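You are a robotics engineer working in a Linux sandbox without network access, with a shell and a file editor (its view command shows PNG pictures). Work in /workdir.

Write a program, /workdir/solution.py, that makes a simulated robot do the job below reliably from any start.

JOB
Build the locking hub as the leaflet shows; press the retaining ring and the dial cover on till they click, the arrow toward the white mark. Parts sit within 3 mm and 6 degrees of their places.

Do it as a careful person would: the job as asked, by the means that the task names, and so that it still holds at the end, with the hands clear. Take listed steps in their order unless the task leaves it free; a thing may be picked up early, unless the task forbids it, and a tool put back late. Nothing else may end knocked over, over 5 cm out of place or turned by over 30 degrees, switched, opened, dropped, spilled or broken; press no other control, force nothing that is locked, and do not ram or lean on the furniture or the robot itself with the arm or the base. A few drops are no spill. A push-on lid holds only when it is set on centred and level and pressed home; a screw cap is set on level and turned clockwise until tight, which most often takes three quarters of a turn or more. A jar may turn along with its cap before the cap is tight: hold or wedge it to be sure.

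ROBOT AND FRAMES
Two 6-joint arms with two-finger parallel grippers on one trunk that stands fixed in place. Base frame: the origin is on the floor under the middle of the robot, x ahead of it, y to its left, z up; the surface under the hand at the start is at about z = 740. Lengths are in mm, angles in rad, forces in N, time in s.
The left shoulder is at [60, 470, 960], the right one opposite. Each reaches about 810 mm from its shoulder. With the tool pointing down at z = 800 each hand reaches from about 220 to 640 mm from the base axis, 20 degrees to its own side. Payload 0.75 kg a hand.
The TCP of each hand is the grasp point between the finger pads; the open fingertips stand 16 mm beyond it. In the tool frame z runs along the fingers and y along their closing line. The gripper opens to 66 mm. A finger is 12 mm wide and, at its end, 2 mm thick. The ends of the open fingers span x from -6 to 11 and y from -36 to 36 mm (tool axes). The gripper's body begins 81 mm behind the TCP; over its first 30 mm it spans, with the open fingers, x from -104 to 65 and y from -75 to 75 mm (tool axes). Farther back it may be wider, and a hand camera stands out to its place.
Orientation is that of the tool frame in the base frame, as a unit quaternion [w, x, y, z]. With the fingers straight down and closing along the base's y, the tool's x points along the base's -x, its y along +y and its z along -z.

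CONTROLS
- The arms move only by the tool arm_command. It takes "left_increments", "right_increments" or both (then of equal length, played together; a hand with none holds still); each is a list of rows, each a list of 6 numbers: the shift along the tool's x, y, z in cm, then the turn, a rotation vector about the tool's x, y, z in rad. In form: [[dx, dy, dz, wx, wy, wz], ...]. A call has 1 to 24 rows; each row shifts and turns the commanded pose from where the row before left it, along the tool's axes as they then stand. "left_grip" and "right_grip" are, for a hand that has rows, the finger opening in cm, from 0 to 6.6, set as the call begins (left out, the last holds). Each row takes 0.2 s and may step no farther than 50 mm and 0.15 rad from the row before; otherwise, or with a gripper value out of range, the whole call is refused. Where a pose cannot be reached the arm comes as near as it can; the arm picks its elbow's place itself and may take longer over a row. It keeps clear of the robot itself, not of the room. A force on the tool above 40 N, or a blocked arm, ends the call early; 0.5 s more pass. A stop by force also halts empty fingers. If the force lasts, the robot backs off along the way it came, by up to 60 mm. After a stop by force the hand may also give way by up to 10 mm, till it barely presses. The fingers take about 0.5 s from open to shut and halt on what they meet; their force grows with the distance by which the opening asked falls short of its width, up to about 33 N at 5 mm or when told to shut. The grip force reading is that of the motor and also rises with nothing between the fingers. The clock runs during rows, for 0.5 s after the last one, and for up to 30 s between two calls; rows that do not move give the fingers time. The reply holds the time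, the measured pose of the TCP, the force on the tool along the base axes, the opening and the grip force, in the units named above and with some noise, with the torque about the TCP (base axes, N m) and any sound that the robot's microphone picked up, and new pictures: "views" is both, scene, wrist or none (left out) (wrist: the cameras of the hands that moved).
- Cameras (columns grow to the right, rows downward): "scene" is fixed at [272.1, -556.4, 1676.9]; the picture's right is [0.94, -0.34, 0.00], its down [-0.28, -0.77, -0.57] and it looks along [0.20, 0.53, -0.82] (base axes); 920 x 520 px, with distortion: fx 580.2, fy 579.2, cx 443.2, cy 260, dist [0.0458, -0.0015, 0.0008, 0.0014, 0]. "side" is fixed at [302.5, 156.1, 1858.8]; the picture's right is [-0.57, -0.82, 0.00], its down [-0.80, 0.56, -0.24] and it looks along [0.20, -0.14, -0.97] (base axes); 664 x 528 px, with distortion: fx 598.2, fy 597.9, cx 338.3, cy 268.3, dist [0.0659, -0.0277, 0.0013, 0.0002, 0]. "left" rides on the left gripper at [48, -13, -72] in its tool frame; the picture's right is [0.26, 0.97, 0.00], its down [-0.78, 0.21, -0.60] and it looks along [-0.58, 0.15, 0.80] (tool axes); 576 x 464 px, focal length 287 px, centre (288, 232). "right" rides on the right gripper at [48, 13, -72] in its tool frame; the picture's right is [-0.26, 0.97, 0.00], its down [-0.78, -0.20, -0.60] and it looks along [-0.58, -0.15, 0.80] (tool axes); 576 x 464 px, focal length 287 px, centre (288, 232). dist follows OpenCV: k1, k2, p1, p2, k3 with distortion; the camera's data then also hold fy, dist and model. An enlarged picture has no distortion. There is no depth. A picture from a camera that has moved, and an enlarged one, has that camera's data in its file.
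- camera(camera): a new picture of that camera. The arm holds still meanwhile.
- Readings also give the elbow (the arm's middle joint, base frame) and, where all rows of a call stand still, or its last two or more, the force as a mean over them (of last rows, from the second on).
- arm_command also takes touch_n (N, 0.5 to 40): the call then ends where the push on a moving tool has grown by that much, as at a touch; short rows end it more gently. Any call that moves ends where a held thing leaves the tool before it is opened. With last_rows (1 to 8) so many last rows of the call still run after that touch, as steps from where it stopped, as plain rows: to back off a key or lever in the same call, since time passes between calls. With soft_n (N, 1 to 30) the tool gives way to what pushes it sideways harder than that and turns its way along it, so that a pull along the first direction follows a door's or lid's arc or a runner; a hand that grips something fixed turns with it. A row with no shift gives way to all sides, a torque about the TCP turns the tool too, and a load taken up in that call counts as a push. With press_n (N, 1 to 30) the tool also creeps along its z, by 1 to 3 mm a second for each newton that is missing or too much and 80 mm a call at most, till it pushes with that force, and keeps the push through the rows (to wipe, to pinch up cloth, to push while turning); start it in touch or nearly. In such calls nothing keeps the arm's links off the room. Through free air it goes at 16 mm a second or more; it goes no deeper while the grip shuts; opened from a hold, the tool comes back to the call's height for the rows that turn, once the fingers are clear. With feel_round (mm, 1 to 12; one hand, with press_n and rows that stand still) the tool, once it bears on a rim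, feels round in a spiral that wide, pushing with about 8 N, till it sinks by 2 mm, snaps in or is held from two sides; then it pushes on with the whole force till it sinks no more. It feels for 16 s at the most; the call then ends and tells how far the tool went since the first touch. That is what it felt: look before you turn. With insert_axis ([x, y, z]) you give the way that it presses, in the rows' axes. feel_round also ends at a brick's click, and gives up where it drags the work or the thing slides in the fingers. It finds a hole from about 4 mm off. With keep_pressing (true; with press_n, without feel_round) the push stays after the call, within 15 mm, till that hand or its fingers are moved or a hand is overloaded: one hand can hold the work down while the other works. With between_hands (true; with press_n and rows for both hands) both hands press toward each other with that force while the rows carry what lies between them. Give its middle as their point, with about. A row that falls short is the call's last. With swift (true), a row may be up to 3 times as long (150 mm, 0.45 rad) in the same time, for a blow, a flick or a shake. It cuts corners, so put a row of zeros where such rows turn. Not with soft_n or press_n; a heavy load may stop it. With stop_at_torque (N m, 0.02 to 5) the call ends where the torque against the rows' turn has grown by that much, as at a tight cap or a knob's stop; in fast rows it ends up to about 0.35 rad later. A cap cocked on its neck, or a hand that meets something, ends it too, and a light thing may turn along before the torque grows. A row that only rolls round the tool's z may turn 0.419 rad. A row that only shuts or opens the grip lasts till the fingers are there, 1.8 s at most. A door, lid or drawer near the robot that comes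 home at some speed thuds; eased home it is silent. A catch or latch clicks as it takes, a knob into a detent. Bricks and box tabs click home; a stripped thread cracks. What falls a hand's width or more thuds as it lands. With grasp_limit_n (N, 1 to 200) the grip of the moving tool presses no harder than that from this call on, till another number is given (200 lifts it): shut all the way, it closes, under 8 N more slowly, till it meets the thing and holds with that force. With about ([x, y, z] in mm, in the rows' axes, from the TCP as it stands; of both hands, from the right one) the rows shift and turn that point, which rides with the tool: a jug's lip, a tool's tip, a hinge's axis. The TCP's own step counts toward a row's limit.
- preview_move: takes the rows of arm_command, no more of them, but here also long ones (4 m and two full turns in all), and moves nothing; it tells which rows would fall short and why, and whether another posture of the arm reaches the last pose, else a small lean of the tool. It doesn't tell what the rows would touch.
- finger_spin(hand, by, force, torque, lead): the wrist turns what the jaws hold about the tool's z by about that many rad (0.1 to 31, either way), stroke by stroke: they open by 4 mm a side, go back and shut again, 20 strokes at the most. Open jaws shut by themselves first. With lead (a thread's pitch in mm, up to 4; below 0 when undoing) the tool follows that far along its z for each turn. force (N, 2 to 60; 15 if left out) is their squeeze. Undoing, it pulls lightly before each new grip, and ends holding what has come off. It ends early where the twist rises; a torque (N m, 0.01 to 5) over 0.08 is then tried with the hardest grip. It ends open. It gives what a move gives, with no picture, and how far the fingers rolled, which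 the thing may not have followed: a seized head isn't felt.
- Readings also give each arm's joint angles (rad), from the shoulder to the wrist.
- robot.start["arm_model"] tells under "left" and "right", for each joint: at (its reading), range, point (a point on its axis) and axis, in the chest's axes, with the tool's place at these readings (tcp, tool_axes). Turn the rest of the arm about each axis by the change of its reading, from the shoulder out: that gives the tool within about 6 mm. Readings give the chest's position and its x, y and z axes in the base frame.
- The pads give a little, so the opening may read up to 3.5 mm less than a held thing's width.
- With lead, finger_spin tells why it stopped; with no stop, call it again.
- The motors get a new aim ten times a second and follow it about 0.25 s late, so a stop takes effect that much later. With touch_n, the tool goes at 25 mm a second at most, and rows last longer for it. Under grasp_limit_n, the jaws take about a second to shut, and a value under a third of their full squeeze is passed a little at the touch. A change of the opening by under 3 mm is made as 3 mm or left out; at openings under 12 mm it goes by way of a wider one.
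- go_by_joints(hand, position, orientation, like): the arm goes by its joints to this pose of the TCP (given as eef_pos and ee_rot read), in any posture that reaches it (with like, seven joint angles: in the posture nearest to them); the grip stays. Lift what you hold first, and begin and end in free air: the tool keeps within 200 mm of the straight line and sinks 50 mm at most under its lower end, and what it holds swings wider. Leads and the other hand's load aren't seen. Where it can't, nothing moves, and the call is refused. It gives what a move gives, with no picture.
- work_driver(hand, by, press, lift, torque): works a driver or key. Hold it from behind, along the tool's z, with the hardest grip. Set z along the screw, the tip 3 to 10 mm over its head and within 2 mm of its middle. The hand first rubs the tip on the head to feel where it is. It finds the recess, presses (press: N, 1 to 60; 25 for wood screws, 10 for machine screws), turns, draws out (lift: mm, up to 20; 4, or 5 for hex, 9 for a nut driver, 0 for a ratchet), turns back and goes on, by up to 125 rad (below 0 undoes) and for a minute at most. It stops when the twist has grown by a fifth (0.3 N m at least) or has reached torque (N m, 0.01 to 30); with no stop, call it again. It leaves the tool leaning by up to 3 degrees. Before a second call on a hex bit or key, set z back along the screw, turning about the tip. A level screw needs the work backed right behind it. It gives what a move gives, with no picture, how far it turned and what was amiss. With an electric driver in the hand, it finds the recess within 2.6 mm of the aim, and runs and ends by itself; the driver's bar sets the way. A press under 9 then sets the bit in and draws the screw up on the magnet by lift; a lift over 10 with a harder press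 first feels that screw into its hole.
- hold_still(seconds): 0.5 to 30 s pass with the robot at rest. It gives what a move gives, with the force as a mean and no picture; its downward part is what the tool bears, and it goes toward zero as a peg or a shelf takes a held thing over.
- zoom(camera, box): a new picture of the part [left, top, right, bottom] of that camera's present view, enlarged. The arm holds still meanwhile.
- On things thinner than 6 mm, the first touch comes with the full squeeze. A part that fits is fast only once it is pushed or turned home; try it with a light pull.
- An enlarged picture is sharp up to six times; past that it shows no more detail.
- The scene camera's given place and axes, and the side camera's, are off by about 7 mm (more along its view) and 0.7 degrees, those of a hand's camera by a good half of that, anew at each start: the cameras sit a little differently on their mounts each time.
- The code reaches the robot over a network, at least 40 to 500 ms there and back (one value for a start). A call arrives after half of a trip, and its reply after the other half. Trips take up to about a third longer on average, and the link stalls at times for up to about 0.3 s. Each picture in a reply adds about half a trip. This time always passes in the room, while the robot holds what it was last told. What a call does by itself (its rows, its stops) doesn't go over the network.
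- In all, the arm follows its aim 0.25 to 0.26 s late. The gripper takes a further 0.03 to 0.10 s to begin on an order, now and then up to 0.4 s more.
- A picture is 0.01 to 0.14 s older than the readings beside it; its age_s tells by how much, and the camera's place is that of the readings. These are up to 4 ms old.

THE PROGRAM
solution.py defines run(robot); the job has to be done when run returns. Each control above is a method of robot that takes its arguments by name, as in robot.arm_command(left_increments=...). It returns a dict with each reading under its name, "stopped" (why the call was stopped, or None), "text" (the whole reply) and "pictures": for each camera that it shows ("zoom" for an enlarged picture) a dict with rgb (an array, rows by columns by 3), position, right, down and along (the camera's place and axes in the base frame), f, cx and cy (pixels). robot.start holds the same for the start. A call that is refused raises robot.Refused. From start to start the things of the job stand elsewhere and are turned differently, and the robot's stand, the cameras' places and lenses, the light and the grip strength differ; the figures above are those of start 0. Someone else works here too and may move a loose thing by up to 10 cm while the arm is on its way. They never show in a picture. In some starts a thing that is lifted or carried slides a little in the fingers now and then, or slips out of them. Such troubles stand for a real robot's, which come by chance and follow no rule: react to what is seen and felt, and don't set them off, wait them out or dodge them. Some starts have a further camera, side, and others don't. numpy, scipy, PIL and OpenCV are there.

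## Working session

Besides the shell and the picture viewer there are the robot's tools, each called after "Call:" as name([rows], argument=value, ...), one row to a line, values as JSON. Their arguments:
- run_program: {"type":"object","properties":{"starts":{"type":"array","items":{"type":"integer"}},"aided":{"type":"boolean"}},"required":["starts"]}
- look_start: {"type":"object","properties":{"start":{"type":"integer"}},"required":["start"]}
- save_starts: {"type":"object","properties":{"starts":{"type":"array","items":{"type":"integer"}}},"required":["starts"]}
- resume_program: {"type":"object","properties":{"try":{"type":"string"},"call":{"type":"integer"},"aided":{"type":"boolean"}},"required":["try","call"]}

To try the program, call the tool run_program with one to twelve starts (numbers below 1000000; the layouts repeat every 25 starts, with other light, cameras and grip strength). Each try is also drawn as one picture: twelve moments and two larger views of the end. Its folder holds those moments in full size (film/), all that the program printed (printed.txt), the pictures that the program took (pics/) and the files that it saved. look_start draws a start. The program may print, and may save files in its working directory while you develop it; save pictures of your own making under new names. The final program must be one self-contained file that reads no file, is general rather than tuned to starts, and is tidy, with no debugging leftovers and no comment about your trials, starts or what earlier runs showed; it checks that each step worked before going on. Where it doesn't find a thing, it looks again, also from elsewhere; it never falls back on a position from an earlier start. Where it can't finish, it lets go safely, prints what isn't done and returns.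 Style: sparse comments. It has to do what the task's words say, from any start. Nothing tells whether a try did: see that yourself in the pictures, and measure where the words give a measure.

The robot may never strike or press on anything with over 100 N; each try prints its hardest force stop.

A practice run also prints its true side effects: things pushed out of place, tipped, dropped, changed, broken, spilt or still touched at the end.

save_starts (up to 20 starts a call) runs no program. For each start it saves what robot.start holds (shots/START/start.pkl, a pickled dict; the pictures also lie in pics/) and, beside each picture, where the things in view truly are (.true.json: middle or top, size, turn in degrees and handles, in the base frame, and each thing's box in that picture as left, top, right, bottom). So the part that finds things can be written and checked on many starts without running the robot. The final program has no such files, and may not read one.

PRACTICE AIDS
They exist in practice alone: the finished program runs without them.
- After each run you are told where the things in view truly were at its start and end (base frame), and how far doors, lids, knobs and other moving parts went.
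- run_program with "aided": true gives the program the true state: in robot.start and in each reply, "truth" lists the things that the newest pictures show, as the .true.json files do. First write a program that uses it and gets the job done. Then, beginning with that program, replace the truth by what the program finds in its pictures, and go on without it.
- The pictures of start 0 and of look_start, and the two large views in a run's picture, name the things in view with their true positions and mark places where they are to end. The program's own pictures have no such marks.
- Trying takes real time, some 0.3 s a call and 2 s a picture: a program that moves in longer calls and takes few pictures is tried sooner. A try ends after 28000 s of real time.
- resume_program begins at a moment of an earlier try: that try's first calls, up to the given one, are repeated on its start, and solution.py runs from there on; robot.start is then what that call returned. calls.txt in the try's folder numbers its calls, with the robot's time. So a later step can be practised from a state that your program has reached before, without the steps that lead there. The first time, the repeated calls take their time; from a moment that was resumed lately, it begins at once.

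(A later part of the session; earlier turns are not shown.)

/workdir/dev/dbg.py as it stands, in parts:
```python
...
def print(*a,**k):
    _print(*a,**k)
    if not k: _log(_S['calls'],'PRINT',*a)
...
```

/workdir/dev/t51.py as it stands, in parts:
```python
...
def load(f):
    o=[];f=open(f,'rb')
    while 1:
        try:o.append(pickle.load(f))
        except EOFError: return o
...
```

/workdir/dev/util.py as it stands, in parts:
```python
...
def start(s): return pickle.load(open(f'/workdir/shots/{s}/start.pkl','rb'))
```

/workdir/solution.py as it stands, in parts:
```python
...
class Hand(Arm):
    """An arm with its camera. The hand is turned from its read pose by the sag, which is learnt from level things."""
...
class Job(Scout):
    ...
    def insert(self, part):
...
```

```bash
cd /workdir/dev && cat src/p0.py src/p1.py src/p3.py
```

```text
"""Builds the locking hub. Lengths are in mm, angles in rad, poses are 4 x 4 matrices in the base frame."""
from functools import lru_cache

import cv2
import numpy as np
from numpy.linalg import inv, norm
from scipy.spatial.transform import Rotation

DEG = np.pi / 180
UP = np.array([0.0, 0.0, 1.0])
TABLE = 740.0


    """A step didn't work and is worth another try."""


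class Failed(Exception):
    """The job can't be finished."""


def pose(at=(0, 0, 0), turn=(0, 0, 0)):
    m = np.eye(4)
    m[:3, :3] = cv2.Rodrigues(np.array(turn, float))[0]
    m[:3, 3] = at
    return m


def spin(angle):
    return pose(turn=(0, 0, angle))


def rotvec(m):
    return Rotation.from_matrix(m[:3, :3]).as_rotvec()


def apply(m, points):
    return np.asarray(points, float) @ m[:3, :3].T + m[:3, 3]


def raised(m, height):
    return pose((0, 0, height)) @ m


def heading(m):
    return np.arctan2(m[1, 0] - m[0, 1], m[0, 0] + m[1, 1])


def tilt(m):
    return np.arccos(np.clip(m[2, 2], -1, 1))


def level(m):
    return pose(m[:3, 3], (0, 0, heading(m)))


def pointing(at, toward):
    """The pose at a place whose x axis points toward another and whose y axis is level."""
    x, y, z = toward - at
    return pose(at, (0, 0, np.arctan2(y, x))) @ pose(turn=(0, -np.arctan2(z, np.hypot(x, y)), 0))


def between(a, b, t):
    m = a @ pose(turn=t * rotvec(inv(a) @ b))
    m[:3, 3] = a[:3, 3] + t * (b[:3, 3] - a[:3, 3])
    return m


class Arm:
    """Kinematics and motion of one arm. Friction makes a joint trail its aim, so the aim is set ahead by that much."""

    AXES = (2, 1, 1, 0, 1, 0)
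    STIFFNESS = np.array([80, 115, 150, 60, 60, 20]) * 1000.0
    FLANGE = pose(turn=(0, np.pi / 2, 0))

    def __init__(self, robot, side):
        self.robot, self.side = robot, side
        model = robot.start['arm_model'][side]
        joints = np.array(model['point']) + robot.start['chest position']
        tcp = np.array(model['tcp']) + robot.start['chest position']
        self.shoulder = joints[1]
        self.links = (0, norm(joints[3] - joints[1]), norm(joints[5] - joints[3]), 0, norm(tcp - joints[5]), 0)
        self.clicked = False
        self.read(robot.start)
        self.aim = self.q.copy()

    def forward(self, q):
        """Tool pose, Jacobian and joint places."""
        m, axes, places = pose(self.shoulder), [], []
        for axis, angle, length in zip(self.AXES, q, self.links):
            axes.append(m[:3, axis])
            places.append(m[:3, 3])
            m = m @ pose(turn=np.eye(3)[axis] * angle) @ pose((length, 0, 0))
        axes, places = np.array(axes), np.array(places)
        return m @ self.FLANGE, np.vstack([np.cross(axes, m[:3, 3] - places).T, axes.T]), places

    def inverse(self, goal):
        """Joint angles for a tool pose; a pose that is too far gives a stretched elbow."""
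        _, upper, fore, _, hand, _ = self.links
        d = goal[:3, 3] - hand * goal[:3, 2] - self.shoulder
        bend = np.arccos(np.clip((d @ d - upper ** 2 - fore ** 2) / (2 * upper * fore), -1, 1))
        waist = np.arctan2(d[1], d[0])
        pitch = -np.arctan2(d[2], norm(d[:2])) - np.arctan2(fore * np.sin(bend), upper + fore * np.cos(bend))
        w = inv(spin(waist) @ pose(turn=(0, pitch + bend, 0))) @ goal @ self.FLANGE.T
        return np.array([waist, pitch, bend, np.arctan2(w[1, 0], -w[2, 0]), np.arccos(np.clip(w[0, 0], -1, 1)),
                         np.arctan2(w[0, 1], w[0, 2])])

    def read(self, reply):
        self.reply = reply
        w, x, y, z = reply[self.side + '_ee_rot']
        self.tool = pose(reply[self.side + '_eef_pos'], Rotation.from_quat([x, y, z, w]).as_rotvec())
        self.q = self.inverse(self.tool)
        self.width = reply[self.side + '_width']
        self.force = np.array(reply[self.side + '_ft_force'])
        sounds = ' '.join(line for line in reply['text'].split('\n') if line.startswith('heard'))
        self.clicked |= 'snap' in sounds or 'click' in sounds

    def lag(self, q, way):
        """How far the aim of each joint lies ahead of it while it moves in the given way."""
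        radius = norm(self.forward(q)[2][4, :2] - self.shoulder[:2])
        lifting = 0.005 + 0.000063 * radius
        return way * np.array([0.003, 0.012 if way[1] > 0 else lifting, 0.008, 0.002, 0.006, 0.002])

    def send(self, aims, grip=None, **options):
        rows, m = [], self.forward(self.aim)[0]
        for aim in aims:
            start, goal = m, self.forward(aim)[0]
            step = inv(start) @ goal
            longest = 48 if aim[2] > 0.62 and aim[4] > 0.5 else 12  # with a straight joint, speed reads as force
            count = int(max(norm(step[:3, 3]) / longest, norm(rotvec(step)) / 0.14)) + 1
            for i in range(1, count + 1):
                n = between(start, goal, i / count)
                step, m = inv(m) @ n, n
                rows.append(np.r_[step[:3, 3] / 10, rotvec(step)].tolist())
        if grip is not None:
            options[self.side + '_grip'] = float(np.clip(grip, 0, 66)) / 10
        self.aim = np.array(aims[-1])
        for i in range(0, len(rows), 24):
            self.read(self.robot.arm_command(**{self.side + '_increments': rows[i:i + 24]}, **options))
            if self.reply['stopped']:
                self.aim = self.q
                break

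    def follow(self, path, **options):
        """Runs through joint positions in free air; where the joints end tells where their aim lies."""
        last, way, run, aims = self.q, np.zeros(6), np.zeros(6), []
        for q in path:
            step = q - last
            now = np.where(abs(step) > 0.001, np.sign(step), way)
            run = run * (now == way) + abs(step)
            aims.append(q + np.where(now != 0, self.lag(q, now), self.aim - self.q))
            last, way = q, now
        self.send(aims, **options)
        if not self.reply['stopped']:
            lead = np.clip(self.aim - self.q, self.lag(last, -np.ones(6)), self.lag(last, np.ones(6)))
            self.aim = self.q + np.where(run > 0.02, self.lag(last, way), lead)

    def straight(self, start, goal, step=25):
        count = int(max(norm(goal[:3, 3] - start[:3, 3]), 250 * norm(rotvec(inv(start) @ goal))) / step) + 1
        return [self.inverse(between(start, goal, i / count)) for i in range(1, count + 1)]

    def line(self, *goals, step=25, **options):
        self.follow([q for a, b in zip((self.tool,) + goals, goals) for q in self.straight(a, b, step)], **options)

    def within_reach(self, goal, slack=5):
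        """The pose, drawn back toward the shoulder if it lies too far."""
        d = goal[:3, 3] - self.links[4] * goal[:3, 2] - self.shoulder
        most = np.sqrt(max((self.links[1] + self.links[2] - slack) ** 2 - d[2] ** 2, 1))
        return pose((*(d[:2] * min(0, most / norm(d[:2]) - 1)), 0)) @ goal

    def steer(self, aside, down):
        """A small step down and aside. The hand swings about the wrist, whose joints have the least friction."""
        hand = self.links[4] * self.tool[:3, 2]
        turn = np.cross(UP, (*aside, 0)) / hand[2]
        step = np.linalg.solve(self.forward(self.q)[1], np.r_[aside, np.cross(turn, hand)[2] - down, turn])
        aim = self.aim + step / max(1, abs(step).max() / 0.2)
        aim[1] = max(aim[1], self.q[1] + 0.004)
        self.send([(self.aim + aim) / 2, aim])

    def press(self, force):
        """Sets the aim ahead so that the tool pushes straight down with about this force."""
        missing = np.array([0, 0, force]) - self.mean_force()
        self.send([self.aim - self.forward(self.q)[1][:3].T @ (missing * (0.25, 0.25, 0.8)) / self.STIFFNESS] * 4)

    def mean_force(self):
        return np.array(self.reply.get(self.side + '_mean force', self.force))

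    def grip(self, width, **options):
        self.send([self.aim], grip=width, **options)

    def facing(self, at, lean, swing=0.0):
        """Tool pose at a place, leaning away from the shoulder, with the camera on the near side."""
        d = np.subtract(at, self.shoulder)
        return pose(at, (0, 0, np.arctan2(d[1], d[0]) + swing)) @ pose(turn=(0, np.pi - lean, 0))


FINGER_EDGES = Shape([np.vstack([stroke(finger(side, 66, 0)[k], finger(side, 66, 27)[k], 16) for k in (0, 3)]
                                + [stroke(finger(side, 66, 0)[0], finger(side, 66, 0)[2], 12)]) for side in (-1, 1)],
                     [(0, 0, 0, 0, -99, -99)])
BODY = [(x, y, z) for x in np.linspace(-104, 65, 7) for y in np.linspace(-75, 75, 7) for z in (-81, -111)]
BODY += [(56, y, -66) for y in (-24, 0, 24)]
FINGERTIP = np.array(finger(-1, 66, 0)[3])


@lru_cache(None)
def gripper_points(width):
    """Points on the gripper's body and, close together, on its fingers."""
    points = list(BODY)
    for side in (-1, 1):
        for depth in (0, 5, 10, 16, 23, 31, 40, 50, 60, 70):
            corners = np.array(finger(side, width, depth))
            for u in np.linspace(0, 1, 2 + depth // 20):
                inner, outer = corners[:2] + u * (corners[2:] - corners[:2])
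                points += list(np.linspace(inner, outer, 2 + depth // 30))
    return np.array(points)


def underside():
    """Close-set points on the gripper's rail, its camera and the finger that it hooks with."""
    rail = [(x, y, z) for x in (-22, 0, 22) for y in range(-75, 76, 10) for z in (-81, -108)]
    camera = (56, 14, -81) + 12 * np.vstack([np.eye(3), -np.eye(3)])
    sections = [np.clip(finger(-1, 66, depth), (-25, -60, -99), 25) for depth in range(0, 97, 4)]
    return np.vstack([rail, camera] + [np.linspace(corners[k], corners[3], 9) for corners in sections for k in (1, 2)])


class Hand(Arm):
    """An arm with its camera. The hand is turned from its read pose by the sag, which is learnt from level things."""

    def __init__(self, robot, side):
        super().__init__(robot, side)
        self.sag = np.eye(4)
        self.lens = View(robot.start['pictures'][side], inv(self.tool))
        self.table = table_colour(robot.start['pictures'][side])
        self.mount = None
        self.held = None

    @property
    def at(self):
        return self.turned(self.tool, self.sag)

    def bearing(self, m):
        """The upright frame at a pose whose x points away from the shoulder."""
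        d = m[:3, 3] - self.shoulder
        return pose(m[:3, 3], (0, 0, np.arctan2(d[1], d[0])))

    def turned(self, m, turn):
        frame = self.bearing(m)
        return frame @ turn @ inv(frame) @ m

    def correction(self):
        return self.at @ pose((0, 0, 0) if self.mount is None else self.mount) @ inv(self.tool)

    def picture(self):
        return self.robot.camera(camera=self.side)['pictures'][self.side]

    def look(self, points=None):
        """A new view from the hand's camera, enlarged to the given points."""
        if self.mount is None and self.width > 65:
            self.calibrate()
        if points is None:
            picture = self.picture()
        else:
            box = self.lens.box(apply(inv(self.correction() @ self.tool), points))
            picture = self.robot.zoom(camera=self.side, box=box)['pictures']['zoom']
        view = View(picture, self.correction(), self.table)
        view.mask_fingers(self.at, self.width)
        return view

    def overlooks(self, place):
        """Whether the camera looks steeply enough onto a top face to measure it."""
        x, y, z = apply(inv(place) @ self.at, self.lens.eye)
        return z > 0.28 * np.hypot(x, y)

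    def calibrate(self):
        """Finds where the camera sits on its mount from the outline of both open fingers."""
        view = View(self.picture(), inv(self.tool))
        view.image = np.dstack([3 * np.clip(view.image.max(2), 25, 75)] * 3)
        shifts = [view.camera[:3, :3] @ (u, v, depth) for u, v in [(0, 0), *around(6, 4)] for depth in (-10, 0, 10)]
        fits = [view.refine(FINGER_EDGES, pose(shift), (5, 5, 5, 0, 0, 0), (8, 6, 4, 3, 2, 1, 0.7, 0.7))
                for shift in shifts]
        best = max(fits, key=lambda m: view.score(FINGER_EDGES, m))
        if view.score(FINGER_EDGES, best) > 0.7:
            self.mount = -best[:3, 3]

    def level_by(self, place, view):
        """Takes a thing that was seen as truly level, corrects the sag, and returns its corrected place."""
        centre = pose(self.at[:3, 3])
        turn = centre @ pose(turn=np.cross(place[:3, 2], UP)) @ inv(centre)
        self.sag = inv(self.bearing(centre)) @ turn @ self.bearing(centre) @ self.sag
        view.camera = turn @ view.camera
        return turn @ place

    def send(self, aims, **options):
        super().send(aims, **options)
        part, grip = self.held or (None, None)
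        if part and self.width < max(part.span(inv(grip)) - 6, 1):
            self.release(part.span(inv(grip)) + 4)
            part.place = None
            raise Again(f'the {part.name} is not in the fingers')

    def release(self, opening):
        (part, grip), self.held = self.held, None
        part.place = part.let_go = self.at @ grip
        self.grip(opening)

    def aimed(self, goal):
        return self.turned(goal, self.sag.T)

    def move(self, *goals, **options):
        self.line(*[self.within_reach(self.aimed(goal)) for goal in goals], **options)

    def offset(self, goal):
        return self.aimed(goal)[:3, 3] - self.tool[:3, 3]

    def descend(self, goal, gate=None, within=0.9, firm=6.0):
        """Steers down onto a goal, passing a gate height over it only when in line; false if something stopped it."""
        behind = 0
        for _ in range(50):
            error = self.offset(goal)
            height, off = -error[2], norm(error[:2])
            if height < (0.4 if gate else 1.5):
                return True
            down = np.clip(0.8 * height, 1.2, 3)
            if gate and off > within and gate - 0.5 < height < gate + 4:
                down, within = 0, within + 0.1
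            self.steer(0.6 * error[:2] * (off > 0.4), down)
            sunk = height + self.offset(goal)[2]
            behind = max(0, behind + down - sunk - 0.2)
            if self.reply['stopped'] or behind > 1 and sunk < 1.2 and self.force[2] > firm:
                break
        return False

    def trailing(self, start, shift):
        """The pose that shifts one fingertip by waist and wrist alone, the wrist going ahead to the right."""
        wrist, tip = apply(start, [(0, 0, -self.links[4]), FINGERTIP])
        target = tip + shift
        arm, reach = (norm((at - self.shoulder)[:2]) for at in (wrist, target))
        cosine = (arm ** 2 + reach ** 2 + (target - wrist)[2] ** 2 - norm(tip - wrist) ** 2) / (2 * arm * reach)
        ahead = self.shoulder + apply(spin(-np.arccos(min(cosine, 1))), target - self.shoulder) * arm / reach
        return pointing(np.r_[ahead[:2], wrist[2]], target) @ inv(pointing(wrist, tip)) @ start

    def rise(self, height):
        top = raised(self.at, height)
        self.move(raised(self.at, min(12, height / 2)), top, step=10)
        for _ in range(3):
            if self.offset(top)[2] > 12 and not self.reply['stopped']:
                self.move(top, step=10)
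```

Call:
run_program(starts=[1059,1060,1061,1062,1063,1064,1065,1066,1067,1068,1069,1070])

```text
start 1059: the program ran to its end; ended at 664 s after 478 calls; force stops 0; side effects: none; picture: runs/083_start1059/film.png
truly, at the start (base frame, mm): thrust washer middle [438.0, 170.0, 762.0], turned -76.0 degrees; drive gear middle [579.0, -28.0, 758.0], turned 123.0 degrees; return spring middle [388.0, -114.0, 747.0], turned 100.0 degrees; dial spring middle [407.0, -199.0, 746.0], turned -136.0 degrees; clutch ring middle [548.0, -384.0, 746.0], turned 79.0 degrees; cam cup middle [410.0, -404.0, 753.0], turned -91.0 degrees; retaining ring middle [460.0, 83.0, 762.0], turned -76.0 degrees; dial cover middle [538.0, -538.0, 766.0], turned 111.0 degrees; parts board middle [502.0, 140.0, 750.0], turned -76.0 degrees
truly, at the end (base frame, mm): thrust washer middle [560.0, -149.0, 797.0], turned -162.0 degrees; drive gear middle [560.0, -150.0, 812.0], turned 30.0 degrees; return spring middle [561.0, -149.0, 802.0], turned 73.0 degrees; dial spring middle [560.0, -150.0, 843.0], turned -150.0 degrees; clutch ring middle [560.0, -150.0, 815.0], turned 90.0 degrees; cam cup middle [560.0, -150.0, 834.0], turned -91.0 degrees; retaining ring middle [560.0, -150.0, 828.0], turned -150.0 degrees; dial cover middle [560.0, -150.0, 848.0], turned -90.0 degrees; parts board middle [502.0, 140.0, 750.0], turned -76.0 degrees

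start 1060: the program ran to its end; ended at 205 s after 104 calls; force stops 0; side effects: none; picture: runs/083_start1060/film.png
truly, at the start (base frame, mm): thrust washer middle [445.0, 140.0, 762.0], turned -97.0 degrees; drive gear middle [689.0, 128.0, 753.0], turned -64.0 degrees; return spring middle [389.0, -208.0, 747.0], turned 129.0 degrees; dial spring middle [496.0, -294.0, 746.0], turned 77.0 degrees; clutch ring middle [563.0, -380.0, 746.0], turned 17.0 degrees; cam cup middle [342.0, -462.0, 753.0], turned -87.0 degrees; retaining ring middle [434.0, 50.0, 762.0], turned -97.0 degrees; dial cover middle [712.0, -480.0, 766.0], turned -80.0 degrees; parts board middle [494.0, 88.0, 750.0], turned -97.0 degrees
truly, at the end (base frame, mm): thrust washer middle [560.0, -150.0, 797.0], turned -172.0 degrees; drive gear middle [765.0, 94.0, 753.0], turned -62.0 degrees; return spring middle [389.0, -208.0, 747.0], turned 129.0 degrees; dial spring middle [496.0, -294.0, 746.0], turned 77.0 degrees; clutch ring middle [563.0, -380.0, 746.0], turned 17.0 degrees; cam cup middle [342.0, -462.0, 753.0], turned -87.0 degrees; retaining ring middle [434.0, 50.0, 762.0], turned -97.0 degrees; dial cover middle [712.0, -480.0, 766.0], turned -80.0 degrees
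Trying again: the drive gear is not where it was.
Stopped: the drive gear is out of reach. Not fitted: drive gear, retaining ring, return spring, clutch ring, cam cup, dial spring, dial cover

start 1061: the program ran to its end; ended at 600 s after 481 calls; force stops 0; side effects: none; picture: runs/083_start1061/film.png
truly, at the start (base frame, mm): thrust washer middle [485.0, 182.0, 762.0], turned -93.0 degrees; drive gear middle [341.0, -167.0, 753.0], turned -140.0 degrees; return spring middle [522.0, -12.0, 747.0], turned 73.0 degrees; dial spring middle [710.0, -210.0, 746.0], turned -123.0 degrees; clutch ring middle [490.0, -328.0, 746.0], turned 78.0 degrees; cam cup middle [533.0, -430.0, 753.0], turned -82.0 degrees; retaining ring middle [480.0, 92.0, 762.0], turned -93.0 degrees; dial cover middle [680.0, -347.0, 766.0], turned 169.0 degrees; parts board middle [538.0, 134.0, 750.0], turned -93.0 degrees
truly, at the end (base frame, mm): thrust washer middle [559.0, -150.0, 797.0], turned -139.0 degrees; drive gear middle [560.0, -150.0, 812.0], turned -150.0 degrees; return spring middle [558.0, -150.0, 802.0], turned 59.0 degrees; dial spring middle [559.0, -150.0, 843.0], turned 176.0 degrees; clutch ring middle [560.0, -150.0, 815.0], turned 90.0 degrees; cam cup middle [560.0, -150.0, 834.0], turned -51.0 degrees; retaining ring middle [560.0, -150.0, 828.0], turned -161.0 degrees; dial cover middle [560.0, -150.0, 848.0], turned -90.0 degrees

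start 1062: the program ran to its end; ended at 603 s after 503 calls; force stops 0; side effects: none; picture: runs/083_start1062/film.png
truly, at the start (base frame, mm): thrust washer middle [539.0, 210.0, 762.0], turned -107.0 degrees; drive gear middle [647.0, 106.0, 763.0], turned 57.0 degrees; return spring middle [432.0, 93.0, 752.0], turned 73.0 degrees; dial spring middle [420.0, -531.0, 746.0], turned 83.0 degrees; clutch ring middle [347.0, -291.0, 746.0], turned 97.0 degrees; cam cup middle [362.0, -409.0, 753.0], turned 45.0 degrees; retaining ring middle [512.0, 124.0, 762.0], turned -107.0 degrees; dial cover middle [546.0, -400.0, 766.0], turned -42.0 degrees; parts board middle [578.0, 150.0, 750.0], turned -107.0 degrees
truly, at the end (base frame, mm): thrust washer middle [560.0, -150.0, 797.0], turned -150.0 degrees; drive gear middle [560.0, -150.0, 812.0], turned 90.0 degrees; return spring middle [560.0, -149.0, 802.0], turned 41.0 degrees; dial spring middle [561.0, -150.0, 843.0], turned 130.0 degrees; clutch ring middle [560.0, -150.0, 815.0], turned 90.0 degrees; cam cup middle [560.0, -150.0, 834.0], turned 87.0 degrees; retaining ring middle [560.0, -150.0, 828.0], turned -136.0 degrees; dial cover middle [560.0, -150.0, 848.0], turned -90.0 degrees

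start 1063: the program ran to its end; ended at 491 s after 418 calls; force stops 0; side effects: none; picture: runs/083_start1063/film.png
truly, at the start (base frame, mm): thrust washer middle [533.0, 43.0, 762.0], turned -99.0 degrees; drive gear middle [399.0, 10.0, 753.0], turned 6.0 degrees; return spring middle [315.0, -147.0, 747.0], turned -91.0 degrees; dial spring middle [702.0, -571.0, 746.0], turned -141.0 degrees; clutch ring middle [375.0, -268.0, 746.0], turned -154.0 degrees; cam cup middle [617.0, -419.0, 753.0], turned 93.0 degrees; retaining ring middle [519.0, -46.0, 762.0], turned -99.0 degrees; dial cover middle [451.0, -512.0, 766.0], turned 45.0 degrees; parts board middle [580.0, -10.0, 750.0], turned -99.0 degrees
truly, at the end (base frame, mm): thrust washer middle [560.0, -250.0, 797.0], turned -158.0 degrees; drive gear middle [560.0, -250.0, 812.0], turned -30.0 degrees; return spring middle [562.0, -250.0, 802.0], turned -119.0 degrees; dial spring middle [561.0, -249.0, 843.0], turned -98.0 degrees; clutch ring middle [560.0, -250.0, 815.0], turned -150.0 degrees; cam cup middle [560.0, -249.0, 834.0], turned 120.0 degrees; retaining ring middle [560.0, -250.0, 828.0], turned -71.0 degrees; dial cover middle [560.0, -250.0, 848.0], turned -91.0 degrees
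Trying again: the clutch ring is not in the fingers.

start 1064: the program ran to its end; ended at 918 s after 577 calls; force stops 0; side effects: none; picture: runs/083_start1064/film.png
truly, at the start (base frame, mm): thrust washer middle [445.0, 179.0, 762.0], turned -92.0 degrees; drive gear middle [680.0, -102.0, 758.0], turned 169.0 degrees; return spring middle [536.0, 187.0, 757.0], turned 99.0 degrees; dial spring middle [688.0, -288.0, 746.0], turned -147.0 degrees; clutch ring middle [512.0, -378.0, 746.0], turned 142.0 degrees; cam cup middle [255.0, -245.0, 753.0], turned -22.0 degrees; retaining ring middle [441.0, 89.0, 762.0], turned -92.0 degrees; dial cover middle [698.0, -522.0, 766.0], turned 170.0 degrees; parts board middle [498.0, 132.0, 750.0], turned -92.0 degrees
truly, at the end (base frame, mm): thrust washer middle [559.0, -150.0, 797.0], turned -168.0 degrees; drive gear middle [560.0, -150.0, 812.0], turned 90.0 degrees; return spring middle [560.0, -151.0, 802.0], turned 41.0 degrees; dial spring middle [558.0, -150.0, 843.0], turned -150.0 degrees; clutch ring middle [560.0, -149.0, 815.0], turned 90.0 degrees; cam cup middle [559.0, -150.0, 834.0], turned 1.0 degrees; retaining ring middle [560.0, -150.0, 828.0], turned -166.0 degrees; dial cover middle [560.0, -150.0, 848.0], turned -89.0 degrees; parts board middle [498.0, 132.0, 750.0], turned -92.0 degrees
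Trying again: the drive gear lay behind the hub.
Trying again: the drive gear lay behind the hub.
Trying again: the arm was stopped on its way.

start 1065: the program ran to its end; ended at 700 s after 523 calls; force stops 0; side effects: none; picture: runs/083_start1065/film.png
truly, at the start (base frame, mm): thrust washer middle [553.0, 189.0, 762.0], turned -107.0 degrees; drive gear middle [690.0, 124.0, 763.0], turned -2.0 degrees; return spring middle [377.0, -121.0, 747.0], turned -39.0 degrees; dial spring middle [410.0, 31.0, 746.0], turned 149.0 degrees; clutch ring middle [484.0, -335.0, 746.0], turned -1.0 degrees; cam cup middle [326.0, -347.0, 753.0], turned 46.0 degrees; retaining ring middle [527.0, 103.0, 762.0], turned -107.0 degrees; dial cover middle [678.0, -481.0, 766.0], turned -3.0 degrees; parts board middle [593.0, 130.0, 750.0], turned -107.0 degrees
truly, at the end (base frame, mm): thrust washer middle [560.0, -150.0, 797.0], turned 171.0 degrees; drive gear middle [560.0, -150.0, 812.0], turned 30.0 degrees; return spring middle [561.0, -150.0, 802.0], turned -54.0 degrees; dial spring middle [560.0, -150.0, 843.0], turned 127.0 degrees; clutch ring middle [560.0, -150.0, 815.0], turned 30.0 degrees; cam cup middle [560.0, -150.0, 834.0], turned 2.0 degrees; retaining ring middle [560.0, -150.0, 828.0], turned -169.0 degrees; dial cover middle [560.0, -150.0, 848.0], turned -91.0 degrees
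Trying again: the dial spring is not where it was.

start 1066: the program ran to its end; ended at 771 s after 571 calls; force stops 0; side effects: none; picture: runs/083_start1066/film.png
truly, at the start (base frame, mm): thrust washer middle [482.0, 269.0, 762.0], turned -85.0 degrees; drive gear middle [572.0, 75.0, 757.0], turned -128.0 degrees; return spring middle [675.0, 206.0, 753.0], turned -93.0 degrees; dial spring middle [357.0, -257.0, 746.0], turned -90.0 degrees; clutch ring middle [500.0, -296.0, 746.0], turned -99.0 degrees; cam cup middle [603.0, -258.0, 753.0], turned 148.0 degrees; retaining ring middle [490.0, 179.0, 762.0], turned -85.0 degrees; dial cover middle [640.0, -419.0, 766.0], turned -32.0 degrees; parts board middle [540.0, 229.0, 750.0], turned -85.0 degrees
truly, at the end (base frame, mm): thrust washer middle [560.0, -50.0, 797.0], turned -158.0 degrees; drive gear middle [560.0, -50.0, 812.0], turned -149.0 degrees; return spring middle [561.0, -51.0, 802.0], turned 118.0 degrees; dial spring middle [559.0, -50.0, 843.0], turned 2.0 degrees; clutch ring middle [560.0, -50.0, 815.0], turned -150.0 degrees; cam cup middle [560.0, -50.0, 834.0], turned 164.0 degrees; retaining ring middle [560.0, -50.0, 828.0], turned -148.0 degrees; dial cover middle [560.0, -50.0, 848.0], turned -90.0 degrees; parts board middle [540.0, 229.0, 750.0], turned -85.0 degrees
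Trying again: the dial cover is not in the fingers.

start 1067: the program ran to its end; ended at 649 s after 505 calls; force stops 0; side effects: none; picture: runs/083_start1067/film.png
truly, at the start (base frame, mm): thrust washer middle [520.0, 223.0, 762.0], turned -127.0 degrees; drive gear middle [740.0, 210.0, 753.0], turned 14.0 degrees; return spring middle [397.0, -103.0, 747.0], turned 112.0 degrees; dial spring middle [395.0, -391.0, 746.0], turned 40.0 degrees; clutch ring middle [409.0, -287.0, 746.0], turned -37.0 degrees; cam cup middle [328.0, -476.0, 753.0], turned 172.0 degrees; retaining ring middle [467.0, 151.0, 762.0], turned -127.0 degrees; dial cover middle [577.0, -414.0, 766.0], turned 136.0 degrees; parts board middle [537.0, 154.0, 750.0], turned -127.0 degrees
truly, at the end (base frame, mm): thrust washer middle [560.0, -150.0, 797.0], turned -164.0 degrees; drive gear middle [560.0, -150.0, 812.0], turned -90.0 degrees; return spring middle [561.0, -149.0, 802.0], turned 95.0 degrees; dial spring middle [560.0, -150.0, 843.0], turned 82.0 degrees; clutch ring middle [561.0, -150.0, 815.0], turned -30.0 degrees; cam cup middle [560.0, -150.0, 834.0], turned -101.0 degrees; retaining ring middle [560.0, -150.0, 828.0], turned -165.0 degrees; dial cover middle [560.0, -150.0, 848.0], turned -90.0 degrees; parts board middle [537.0, 154.0, 750.0], turned -127.0 degrees
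Trying again: the cam cup is not where it was.

start 1068: the program ran to its end; ended at 611 s after 446 calls; force stops 0; side effects: none; picture: runs/083_start1068/film.png
truly, at the start (base frame, mm): thrust washer middle [520.0, 216.0, 762.0], turned -94.0 degrees; drive gear middle [609.0, 247.0, 763.0], turned -140.0 degrees; return spring middle [398.0, -9.0, 747.0], turned 6.0 degrees; dial spring middle [686.0, -346.0, 746.0], turned 79.0 degrees; clutch ring middle [495.0, -472.0, 746.0], turned 93.0 degrees; cam cup middle [339.0, -375.0, 753.0], turned 83.0 degrees; retaining ring middle [515.0, 126.0, 762.0], turned -94.0 degrees; dial cover middle [617.0, -433.0, 766.0], turned 0.0 degrees
truly, at the end (base frame, mm): thrust washer middle [560.0, -100.0, 797.0], turned -165.0 degrees; drive gear middle [560.0, -100.0, 812.0], turned 150.0 degrees; return spring middle [559.0, -102.0, 802.0], turned -8.0 degrees; dial spring middle [558.0, -101.0, 843.0], turned 95.0 degrees; clutch ring middle [559.0, -100.0, 815.0], turned 90.0 degrees; cam cup middle [559.0, -100.0, 834.0], turned 54.0 degrees; retaining ring middle [560.0, -100.0, 828.0], turned -161.0 degrees; dial cover middle [560.0, -100.0, 848.0], turned -91.0 degrees

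start 1069: the program ran to its end; ended at 731 s after 483 calls; force stops 0; side effects: none; picture: runs/083_start1069/film.png
truly, at the start (base frame, mm): thrust washer middle [495.0, 155.0, 762.0], turned -90.0 degrees; drive gear middle [499.0, -36.0, 759.0], turned -56.0 degrees; return spring middle [544.0, 278.0, 747.0], turned -121.0 degrees; dial spring middle [444.0, -310.0, 746.0], turned -170.0 degrees; clutch ring middle [318.0, -332.0, 746.0], turned 160.0 degrees; cam cup middle [565.0, -373.0, 753.0], turned -160.0 degrees; retaining ring middle [495.0, 65.0, 762.0], turned -90.0 degrees; dial cover middle [314.0, -478.0, 766.0], turned 20.0 degrees; parts board middle [550.0, 110.0, 750.0], turned -90.0 degrees
truly, at the end (base frame, mm): thrust washer middle [560.0, -150.0, 797.0], turned -161.0 degrees; drive gear middle [560.0, -150.0, 812.0], turned -90.0 degrees; return spring middle [559.0, -150.0, 802.0], turned 171.0 degrees; dial spring middle [559.0, -151.0, 843.0], turned 176.0 degrees; clutch ring middle [560.0, -150.0, 815.0], turned 89.0 degrees; cam cup middle [560.0, -150.0, 834.0], turned -124.0 degrees; retaining ring middle [560.0, -150.0, 828.0], turned -161.0 degrees; dial cover middle [560.0, -150.0, 848.0], turned -90.0 degrees
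Trying again: the dial spring is not where it was.

start 1070: the program ran to its end; ended at 712 s after 505 calls; force stops 0; side effects: none; picture: runs/083_start1070/film.png
truly, at the start (base frame, mm): thrust washer middle [464.0, 204.0, 762.0], turned -110.0 degrees; drive gear middle [542.0, 101.0, 763.0], turned 62.0 degrees; return spring middle [456.0, -41.0, 752.0], turned 74.0 degrees; dial spring middle [684.0, -202.0, 746.0], turned -73.0 degrees; clutch ring middle [387.0, -323.0, 746.0], turned -67.0 degrees; cam cup middle [618.0, -324.0, 753.0], turned 147.0 degrees; retaining ring middle [433.0, 119.0, 762.0], turned -110.0 degrees; dial cover middle [723.0, -517.0, 766.0], turned 132.0 degrees; parts board middle [500.0, 142.0, 750.0], turned -110.0 degrees
truly, at the end (base frame, mm): thrust washer middle [561.0, -150.0, 797.0], turned -167.0 degrees; drive gear middle [560.0, -150.0, 812.0], turned 30.0 degrees; return spring middle [560.0, -149.0, 802.0], turned -3.0 degrees; dial spring middle [559.0, -150.0, 843.0], turned 12.0 degrees; clutch ring middle [560.0, -150.0, 815.0], turned -90.0 degrees; cam cup middle [559.0, -150.0, 834.0], turned 159.0 degrees; retaining ring middle [560.0, -150.0, 828.0], turned -166.0 degrees; dial cover middle [560.0, -150.0, 848.0], turned -90.0 degrees; parts board middle [500.0, 142.0, 750.0], turned -110.0 degrees
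```

View /workdir/runs/083_start1060/film.png

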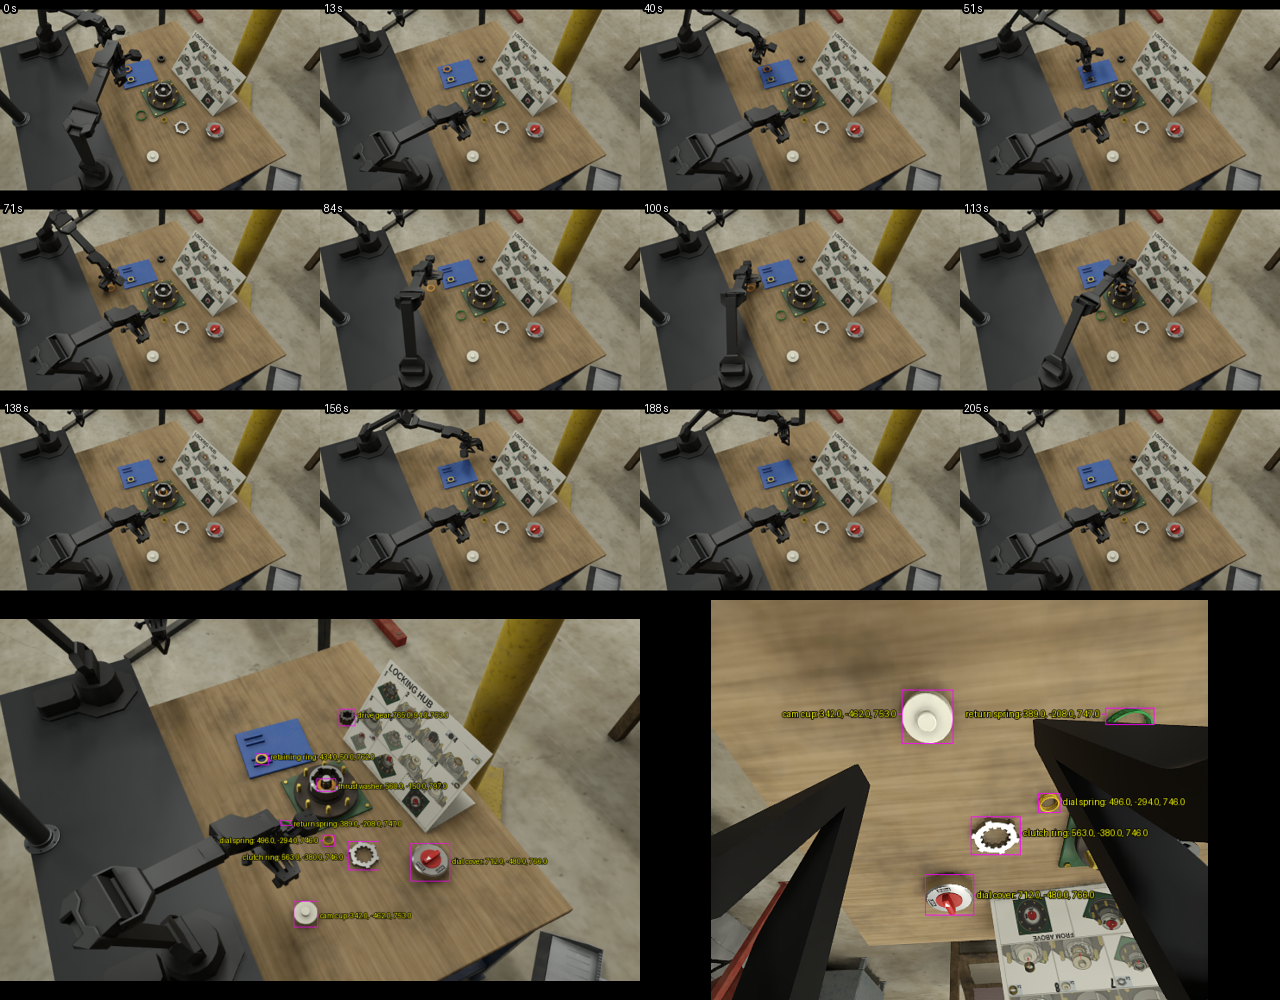

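```bash
cd /workdir/dev && cat t54.py; ls ../shots | tr '\n' ' '; cat src/p2.py | sed -n 1,140p
```

```text
from t42 import *
p=J.parts[1];J.parts[6].place=pose((689,-288,752))
for pl in(pose((683,-102,771),(0,13*DEG,0)),pose((688,-112,771),(0,11*DEG,0)),pose((692,-119,770),(0,10*DEG,0)),pose((694,-115,766)),pose((694,-129,766)),pose((696,-150,766)),pose((696,-170,766)),pose((696,-190,766)),pose((696,-207,766)),pose((696,-217,766)),pose((702,-217,766)),pose((696,-227,766))):
    p.place=pl;t=time.time();hk,sh=J.hook(p);t=time.time()-t;hd,g,s=J.plan(p)
    print(pl[:3,3],'%.1fs'%t,None if hk is None else (h.inverse(pl@hk),len(sh)),'|',None if g is None else (p.straddles(g),hd.inverse(pl@g)[3:],round(clearance(apply(pl@g,gripper_points(p.opening(g))),J.posts(p))),s is not None))
0 1 10 11 12 13 14 15 16 17 18 19 2 3 4 5 6 7 8 9 
def circle(radius, z, at=(0, 0)):
    a = np.linspace(0, 2 * np.pi, int(8 + 2 * round(radius / 5) * 5), endpoint=False)
    c, s = np.cos(a), np.sin(a)
    return np.c_[at[0] + radius * c, at[1] + radius * s, z + 0 * a, -s, c, 0 * a, 0 * a]


def stroke(a, b, count):
    along = np.subtract(b, a)
    t = np.linspace(0, 1, count + 2)[1:-1, None]
    return np.c_[a + t * along, np.tile(along / norm(along), (count, 1)), 0 * t]


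def polyline(corners, z, count):
    return np.vstack([stroke((*a, z), (*b, z), count) for a, b in zip(corners, corners[1:])])


def toothed(root, tip, width, count, phase=0.0):
    h = width / 2
    foot, edge = np.sqrt(root ** 2 - h ** 2), np.arcsin(h / root)
    a = np.linspace(edge, 2 * np.pi / count - edge, 2 + 36 // count)[1:-1]
    tooth = np.vstack([polyline([(foot, -h), (tip, -h), (tip, h), (foot, h)], 0, 3),
                       np.c_[root * np.cos(a), root * np.sin(a), 0 * a, -np.sin(a), np.cos(a), 0 * a, 0 * a]])
    turns = [spin(phase + 2 * np.pi * k / count) for k in range(count)]
    return np.vstack([np.c_[apply(m, tooth[:, :3]), apply(m, tooth[:, 3:6]), tooth[:, 6]] for m in turns])


def bevelled(wall, size):
    """The top edge of a wall with a chamfer; the size is below zero for the wall of a hole."""
    outward = np.cross(wall[:, 3:6], UP)
    return np.c_[wall[:, :3] - size * outward, wall[:, 3:6] * np.sign(size), np.full(len(wall), abs(size))]


def around(radius, count, phase=0.0):
    return [(radius * np.cos(a), radius * np.sin(a)) for a in phase + np.arange(count) * 2 * np.pi / count]


# Colours beside that of the table: log(red / green) and log(blue / green), and how much these vary.
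GREY = (-0.12, 0.2), (0.07, 0.09)
BRASS = (0.03, -0.15), (0.25, 0.45)
GREEN = (-0.6, -0.24), (0.25, 0.2)
YELLOW = (0, -0.75), (0.12, 0.3)
RED = (1, 0.15), (0.4, 0.25)


class Shape:
    """Edges (point, tangent, chamfer) and a body of upright tubes (x, y, inner, outer, bottom, top).

    z = 0 is the top face, and the shape looks the same after a turn by its period."""

    def __init__(self, edges, tubes, period=0.0, tint=GREY):
        self.edges = np.vstack(edges)
        self.tubes = np.array(tubes, float)
        self.period, self.tint = period, np.array(tint)
        self.height = -self.tubes[:, 4].min()
        self.radius = (norm(self.tubes[:, :2], axis=1) + self.tubes[:, 3]).max()

    def hull(self, place, margin=0.0):
        """Points round the body."""
        heights = -self.height, self.tubes[:, 5].max()
        return apply(place, [(x, y, z) for x, y in around(self.radius + margin, 12) for z in heights])

    def hides(self, place, points, eye, margin):
        """Which points lie behind the body, seen from the eye."""
        p, e = apply(inv(place), points)[:, None], apply(inv(place), eye)
        ray = e - p
        inner, outer, bottom, top = self.tubes[:, 2:].T
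        first = np.maximum((bottom - margin - p[..., 2]) / ray[..., 2], 0)
        last = (top + margin - p[..., 2]) / ray[..., 2]
        start, run = p[..., :2] - self.tubes[:, :2], ray[..., :2]
        nearest = np.clip(-(start * run).sum(2) / (run * run).sum(2), first, last)
        a, b, c = (norm(start + t[..., None] * run, axis=2) for t in (first, last, nearest))
        return ((last > first) & (c < outer + margin) & (np.maximum(a, b) > inner - margin)).any(1)


def annulus(inner, outer, height, tint, inner_chamfer=0.1, outer_chamfer=0.1, foot=0.0):
    return Shape([bevelled(circle(outer, 0), outer_chamfer), bevelled(circle(inner, 0), -inner_chamfer),
                  circle(outer, foot + outer_chamfer - height), circle(inner, foot + inner_chamfer - height)],
                 [(0, 0, inner, outer, -height, 0)], tint=tint)


STUDS = around(81.1, 8, 22.5 * DEG)
HUB = Shape([bevelled(circle(50, 0), 0.85), bevelled(toothed(37.9, 43.45, 13, 6, 30 * DEG), -0.85), circle(50, -32.2),
             bevelled(circle(12.7, 3.5), 1.1)], [(0, 0, 37.9, 50, -33, 0), (0, 0, 0, 12.7, -33, 3.5)], 60 * DEG)
STUD_EDGES = np.vstack([bevelled(circle(6.8, -23, at), 1.8) for at in STUDS])
STUDDED_HUB = Shape([HUB.edges, STUD_EDGES], [*HUB.tubes] + [(x, y, 0, 6.8, -56, -24) for x, y in STUDS], np.pi)
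COVERED_HUB = Shape([STUD_EDGES, circle(50, -32.2), circle(96.6, -55.7)], STUDDED_HUB.tubes, np.pi)
WASHER = annulus(16.25, 27, 4, BRASS, 0.8)
GEAR = Shape([bevelled(toothed(22.25, 25.85, 5.1, 12), 0.7), bevelled(toothed(13.2, 15.9, 7.1, 6), -0.7)],
             [(0, 0, 13, 25.5, -26, 0)], 60 * DEG)
RING = annulus(13.1, 20, 5, BRASS, 0.8, 0.3)
RETURN_SPRING = annulus(29, 31.5, 14, GREEN, foot=0.8)
CLUTCH = Shape([bevelled(toothed(37.25, 42.5, 11.65, 6), 0.7), bevelled(toothed(22.75, 26.35, 6.5, 12), -0.7)],
               [(0, 0, 22.7, 37.3, -12, 0)] + [(x, y, 0, 6.2, -12, 0) for x, y in around(37.5, 6)], 60 * DEG)
CUP = Shape([bevelled(circle(31, 0), 0.5), circle(31, -15.2), bevelled(circle(11.9, 10.3), 1.5)],
            [(0, 0, 0, 31, -16, 0), (0, 0, 0, 11.9, 0, 9)])
DIAL_SPRING = annulus(13, 15, 12, YELLOW, foot=0.6)
DIAL = Shape([polyline([(26.1, 6.2), (-26.1, 6.2), (-26.1, -6.2), (26.1, -6.2), (26.1, 6.2)], 18.1, 10),
              polyline([(8, 5), (8, -5), (22.5, 0), (8, 5)], 18.1, 7)],
             [(x, 0, 0, 6.4, 0, 18) for x in range(-21, 22, 7)], 2 * np.pi)
COVER = Shape([circle(46, 0), circle(50, -3), circle(50, -26.8), circle(27.7, 0.3), DIAL.edges],
              [(0, 0, 0, 50, -27, -3), (0, 0, 0, 46, -4, 0), (0, 0, 0, 27.3, 0, 3), (0, 0, 0, 37, -34, -27),
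               *DIAL.tubes], np.pi, RED)
RAILS = Shape([bevelled(polyline([(-30, y - 4), (30, y - 4), (30, y + 4), (-30, y + 4), (-30, y - 4)], 0, 12), 0.8)
               for y in (-13, 13)],
              [(x, y, 0, 4, -10, 0) for x in range(-26, 27, 13) for y in (-13, 13)], np.pi)


def finger(side, width, depth):
    """Corners of a finger's section at a depth behind its tip, in the tool frame."""
    return [(x, side * (width / 2 + y), 16 - depth) for x in (-1.45 - 0.326 * depth, 8.1 + 0.2 * depth)
            for y in (0.063 * depth, 2 + 0.45 * depth)]


class View:
    """A picture with its camera; finds shapes in it by their edges."""

    def __init__(self, picture, correction=np.eye(4), table=None):
        self.image = picture['rgb'].astype(np.float32)
        axes = np.c_[picture['right'], picture['down'], picture['along']]
        self.camera = correction @ pose(picture['position'], rotvec(axes))
        self.focal = np.array([picture['f'], picture.get('fy', picture['f'])])
        self.centre = np.array([picture['cx'], picture['cy']]) - 0.5
        self.distortion = picture.get('dist')
        self.clear = np.ones(self.image.shape[:2], np.uint8)
        self.table, self.cache = table, {}

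    @property
    def eye(self):
        return self.camera[:3, 3]

    def project(self, points):
        c = (points - self.eye) @ self.camera[:3, :3]
        xy = np.clip(c[..., :2] / np.maximum(c[..., 2:], 1), -9, 9)
        if self.distortion is not None:
            r2 = np.minimum((xy ** 2).sum(-1, keepdims=True), 1.5)
            xy = xy * (1 + self.distortion[0] * r2 + self.distortion[1] * r2 ** 2)
        return xy * self.focal + self.centre

    def sample(self, image, pixels):
```

Call:
save_starts(starts=[1060])

```text
shots/1060: start.pkl, pics/000_scene.true.json, pics/000_right.true.json, pics/000_left.true.json, pics/000_side.true.json
```

```bash
cd /workdir/dev && cat > t55.py <<'E'
import pickle,sys,numpy as np
sys.path.insert(0,'..')
from solution import *
class R: pass
r=R(); r.start=pickle.load(open('../shots/1060/start.pkl','rb'))
m=r.start['arm_model']['left']
print(m['range']); print(m['at'])
h=Hand(r,'left'); print(h.shoulder,h.links,h.q, r.start['left_joint angles'])
g=np.array([765,94.]); d=norm(g-h.shoulder[:2]); print('gear distance',d,'near edge',d-25.5)
_,u,f,_,t,_=h.links
for sh in (-0.165,-0.14,-0.12):
  for z in (762,755):
    ez=h.shoulder[2]-u*np.sin(sh)
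    print(sh,z,'farthest fingertip',u*np.cos(sh)+np.sqrt((f+t+16)**2-(ez-z)**2))
E
python3 t55.py
```

```text
[[-3.05433, 3.05433], [-1.81514, 1.22173], [0.0, 0.0], [0.03491, 3.10669], [-3.05433, 3.05433], [-1.8326, 2.19911], [-3.05433, 3.05433]]
[0.92607, 0.39287, 0.0, 1.17897, 0.0014, 1.58493, 0.92415]
[ 60.  470.1 959.9] (0, np.float64(305.9173254328692), np.float64(299.940444088489), 0, np.float64(199.82212089756234), 0) [-9.26661978e-01 -9.82931006e-01  9.83785035e-01 -3.79105343e-04
  1.58274275e+00 -9.24664082e-01] [0.927, 0.393, 0.0, 1.178, 0.002, 1.585, 0.923]
gear distance 799.0470636952494 near edge 773.5470636952494
-0.165 762 farthest fingertip 753.905998965789
-0.165 755 farthest fingertip 749.9931070067412
-0.14 762 farthest fingertip 759.1348404434934
-0.14 755 farthest fingertip 755.3740945128793
-0.12 762 farthest fingertip 763.0760862087632
-0.12 755 farthest fingertip 759.4345209559267
```

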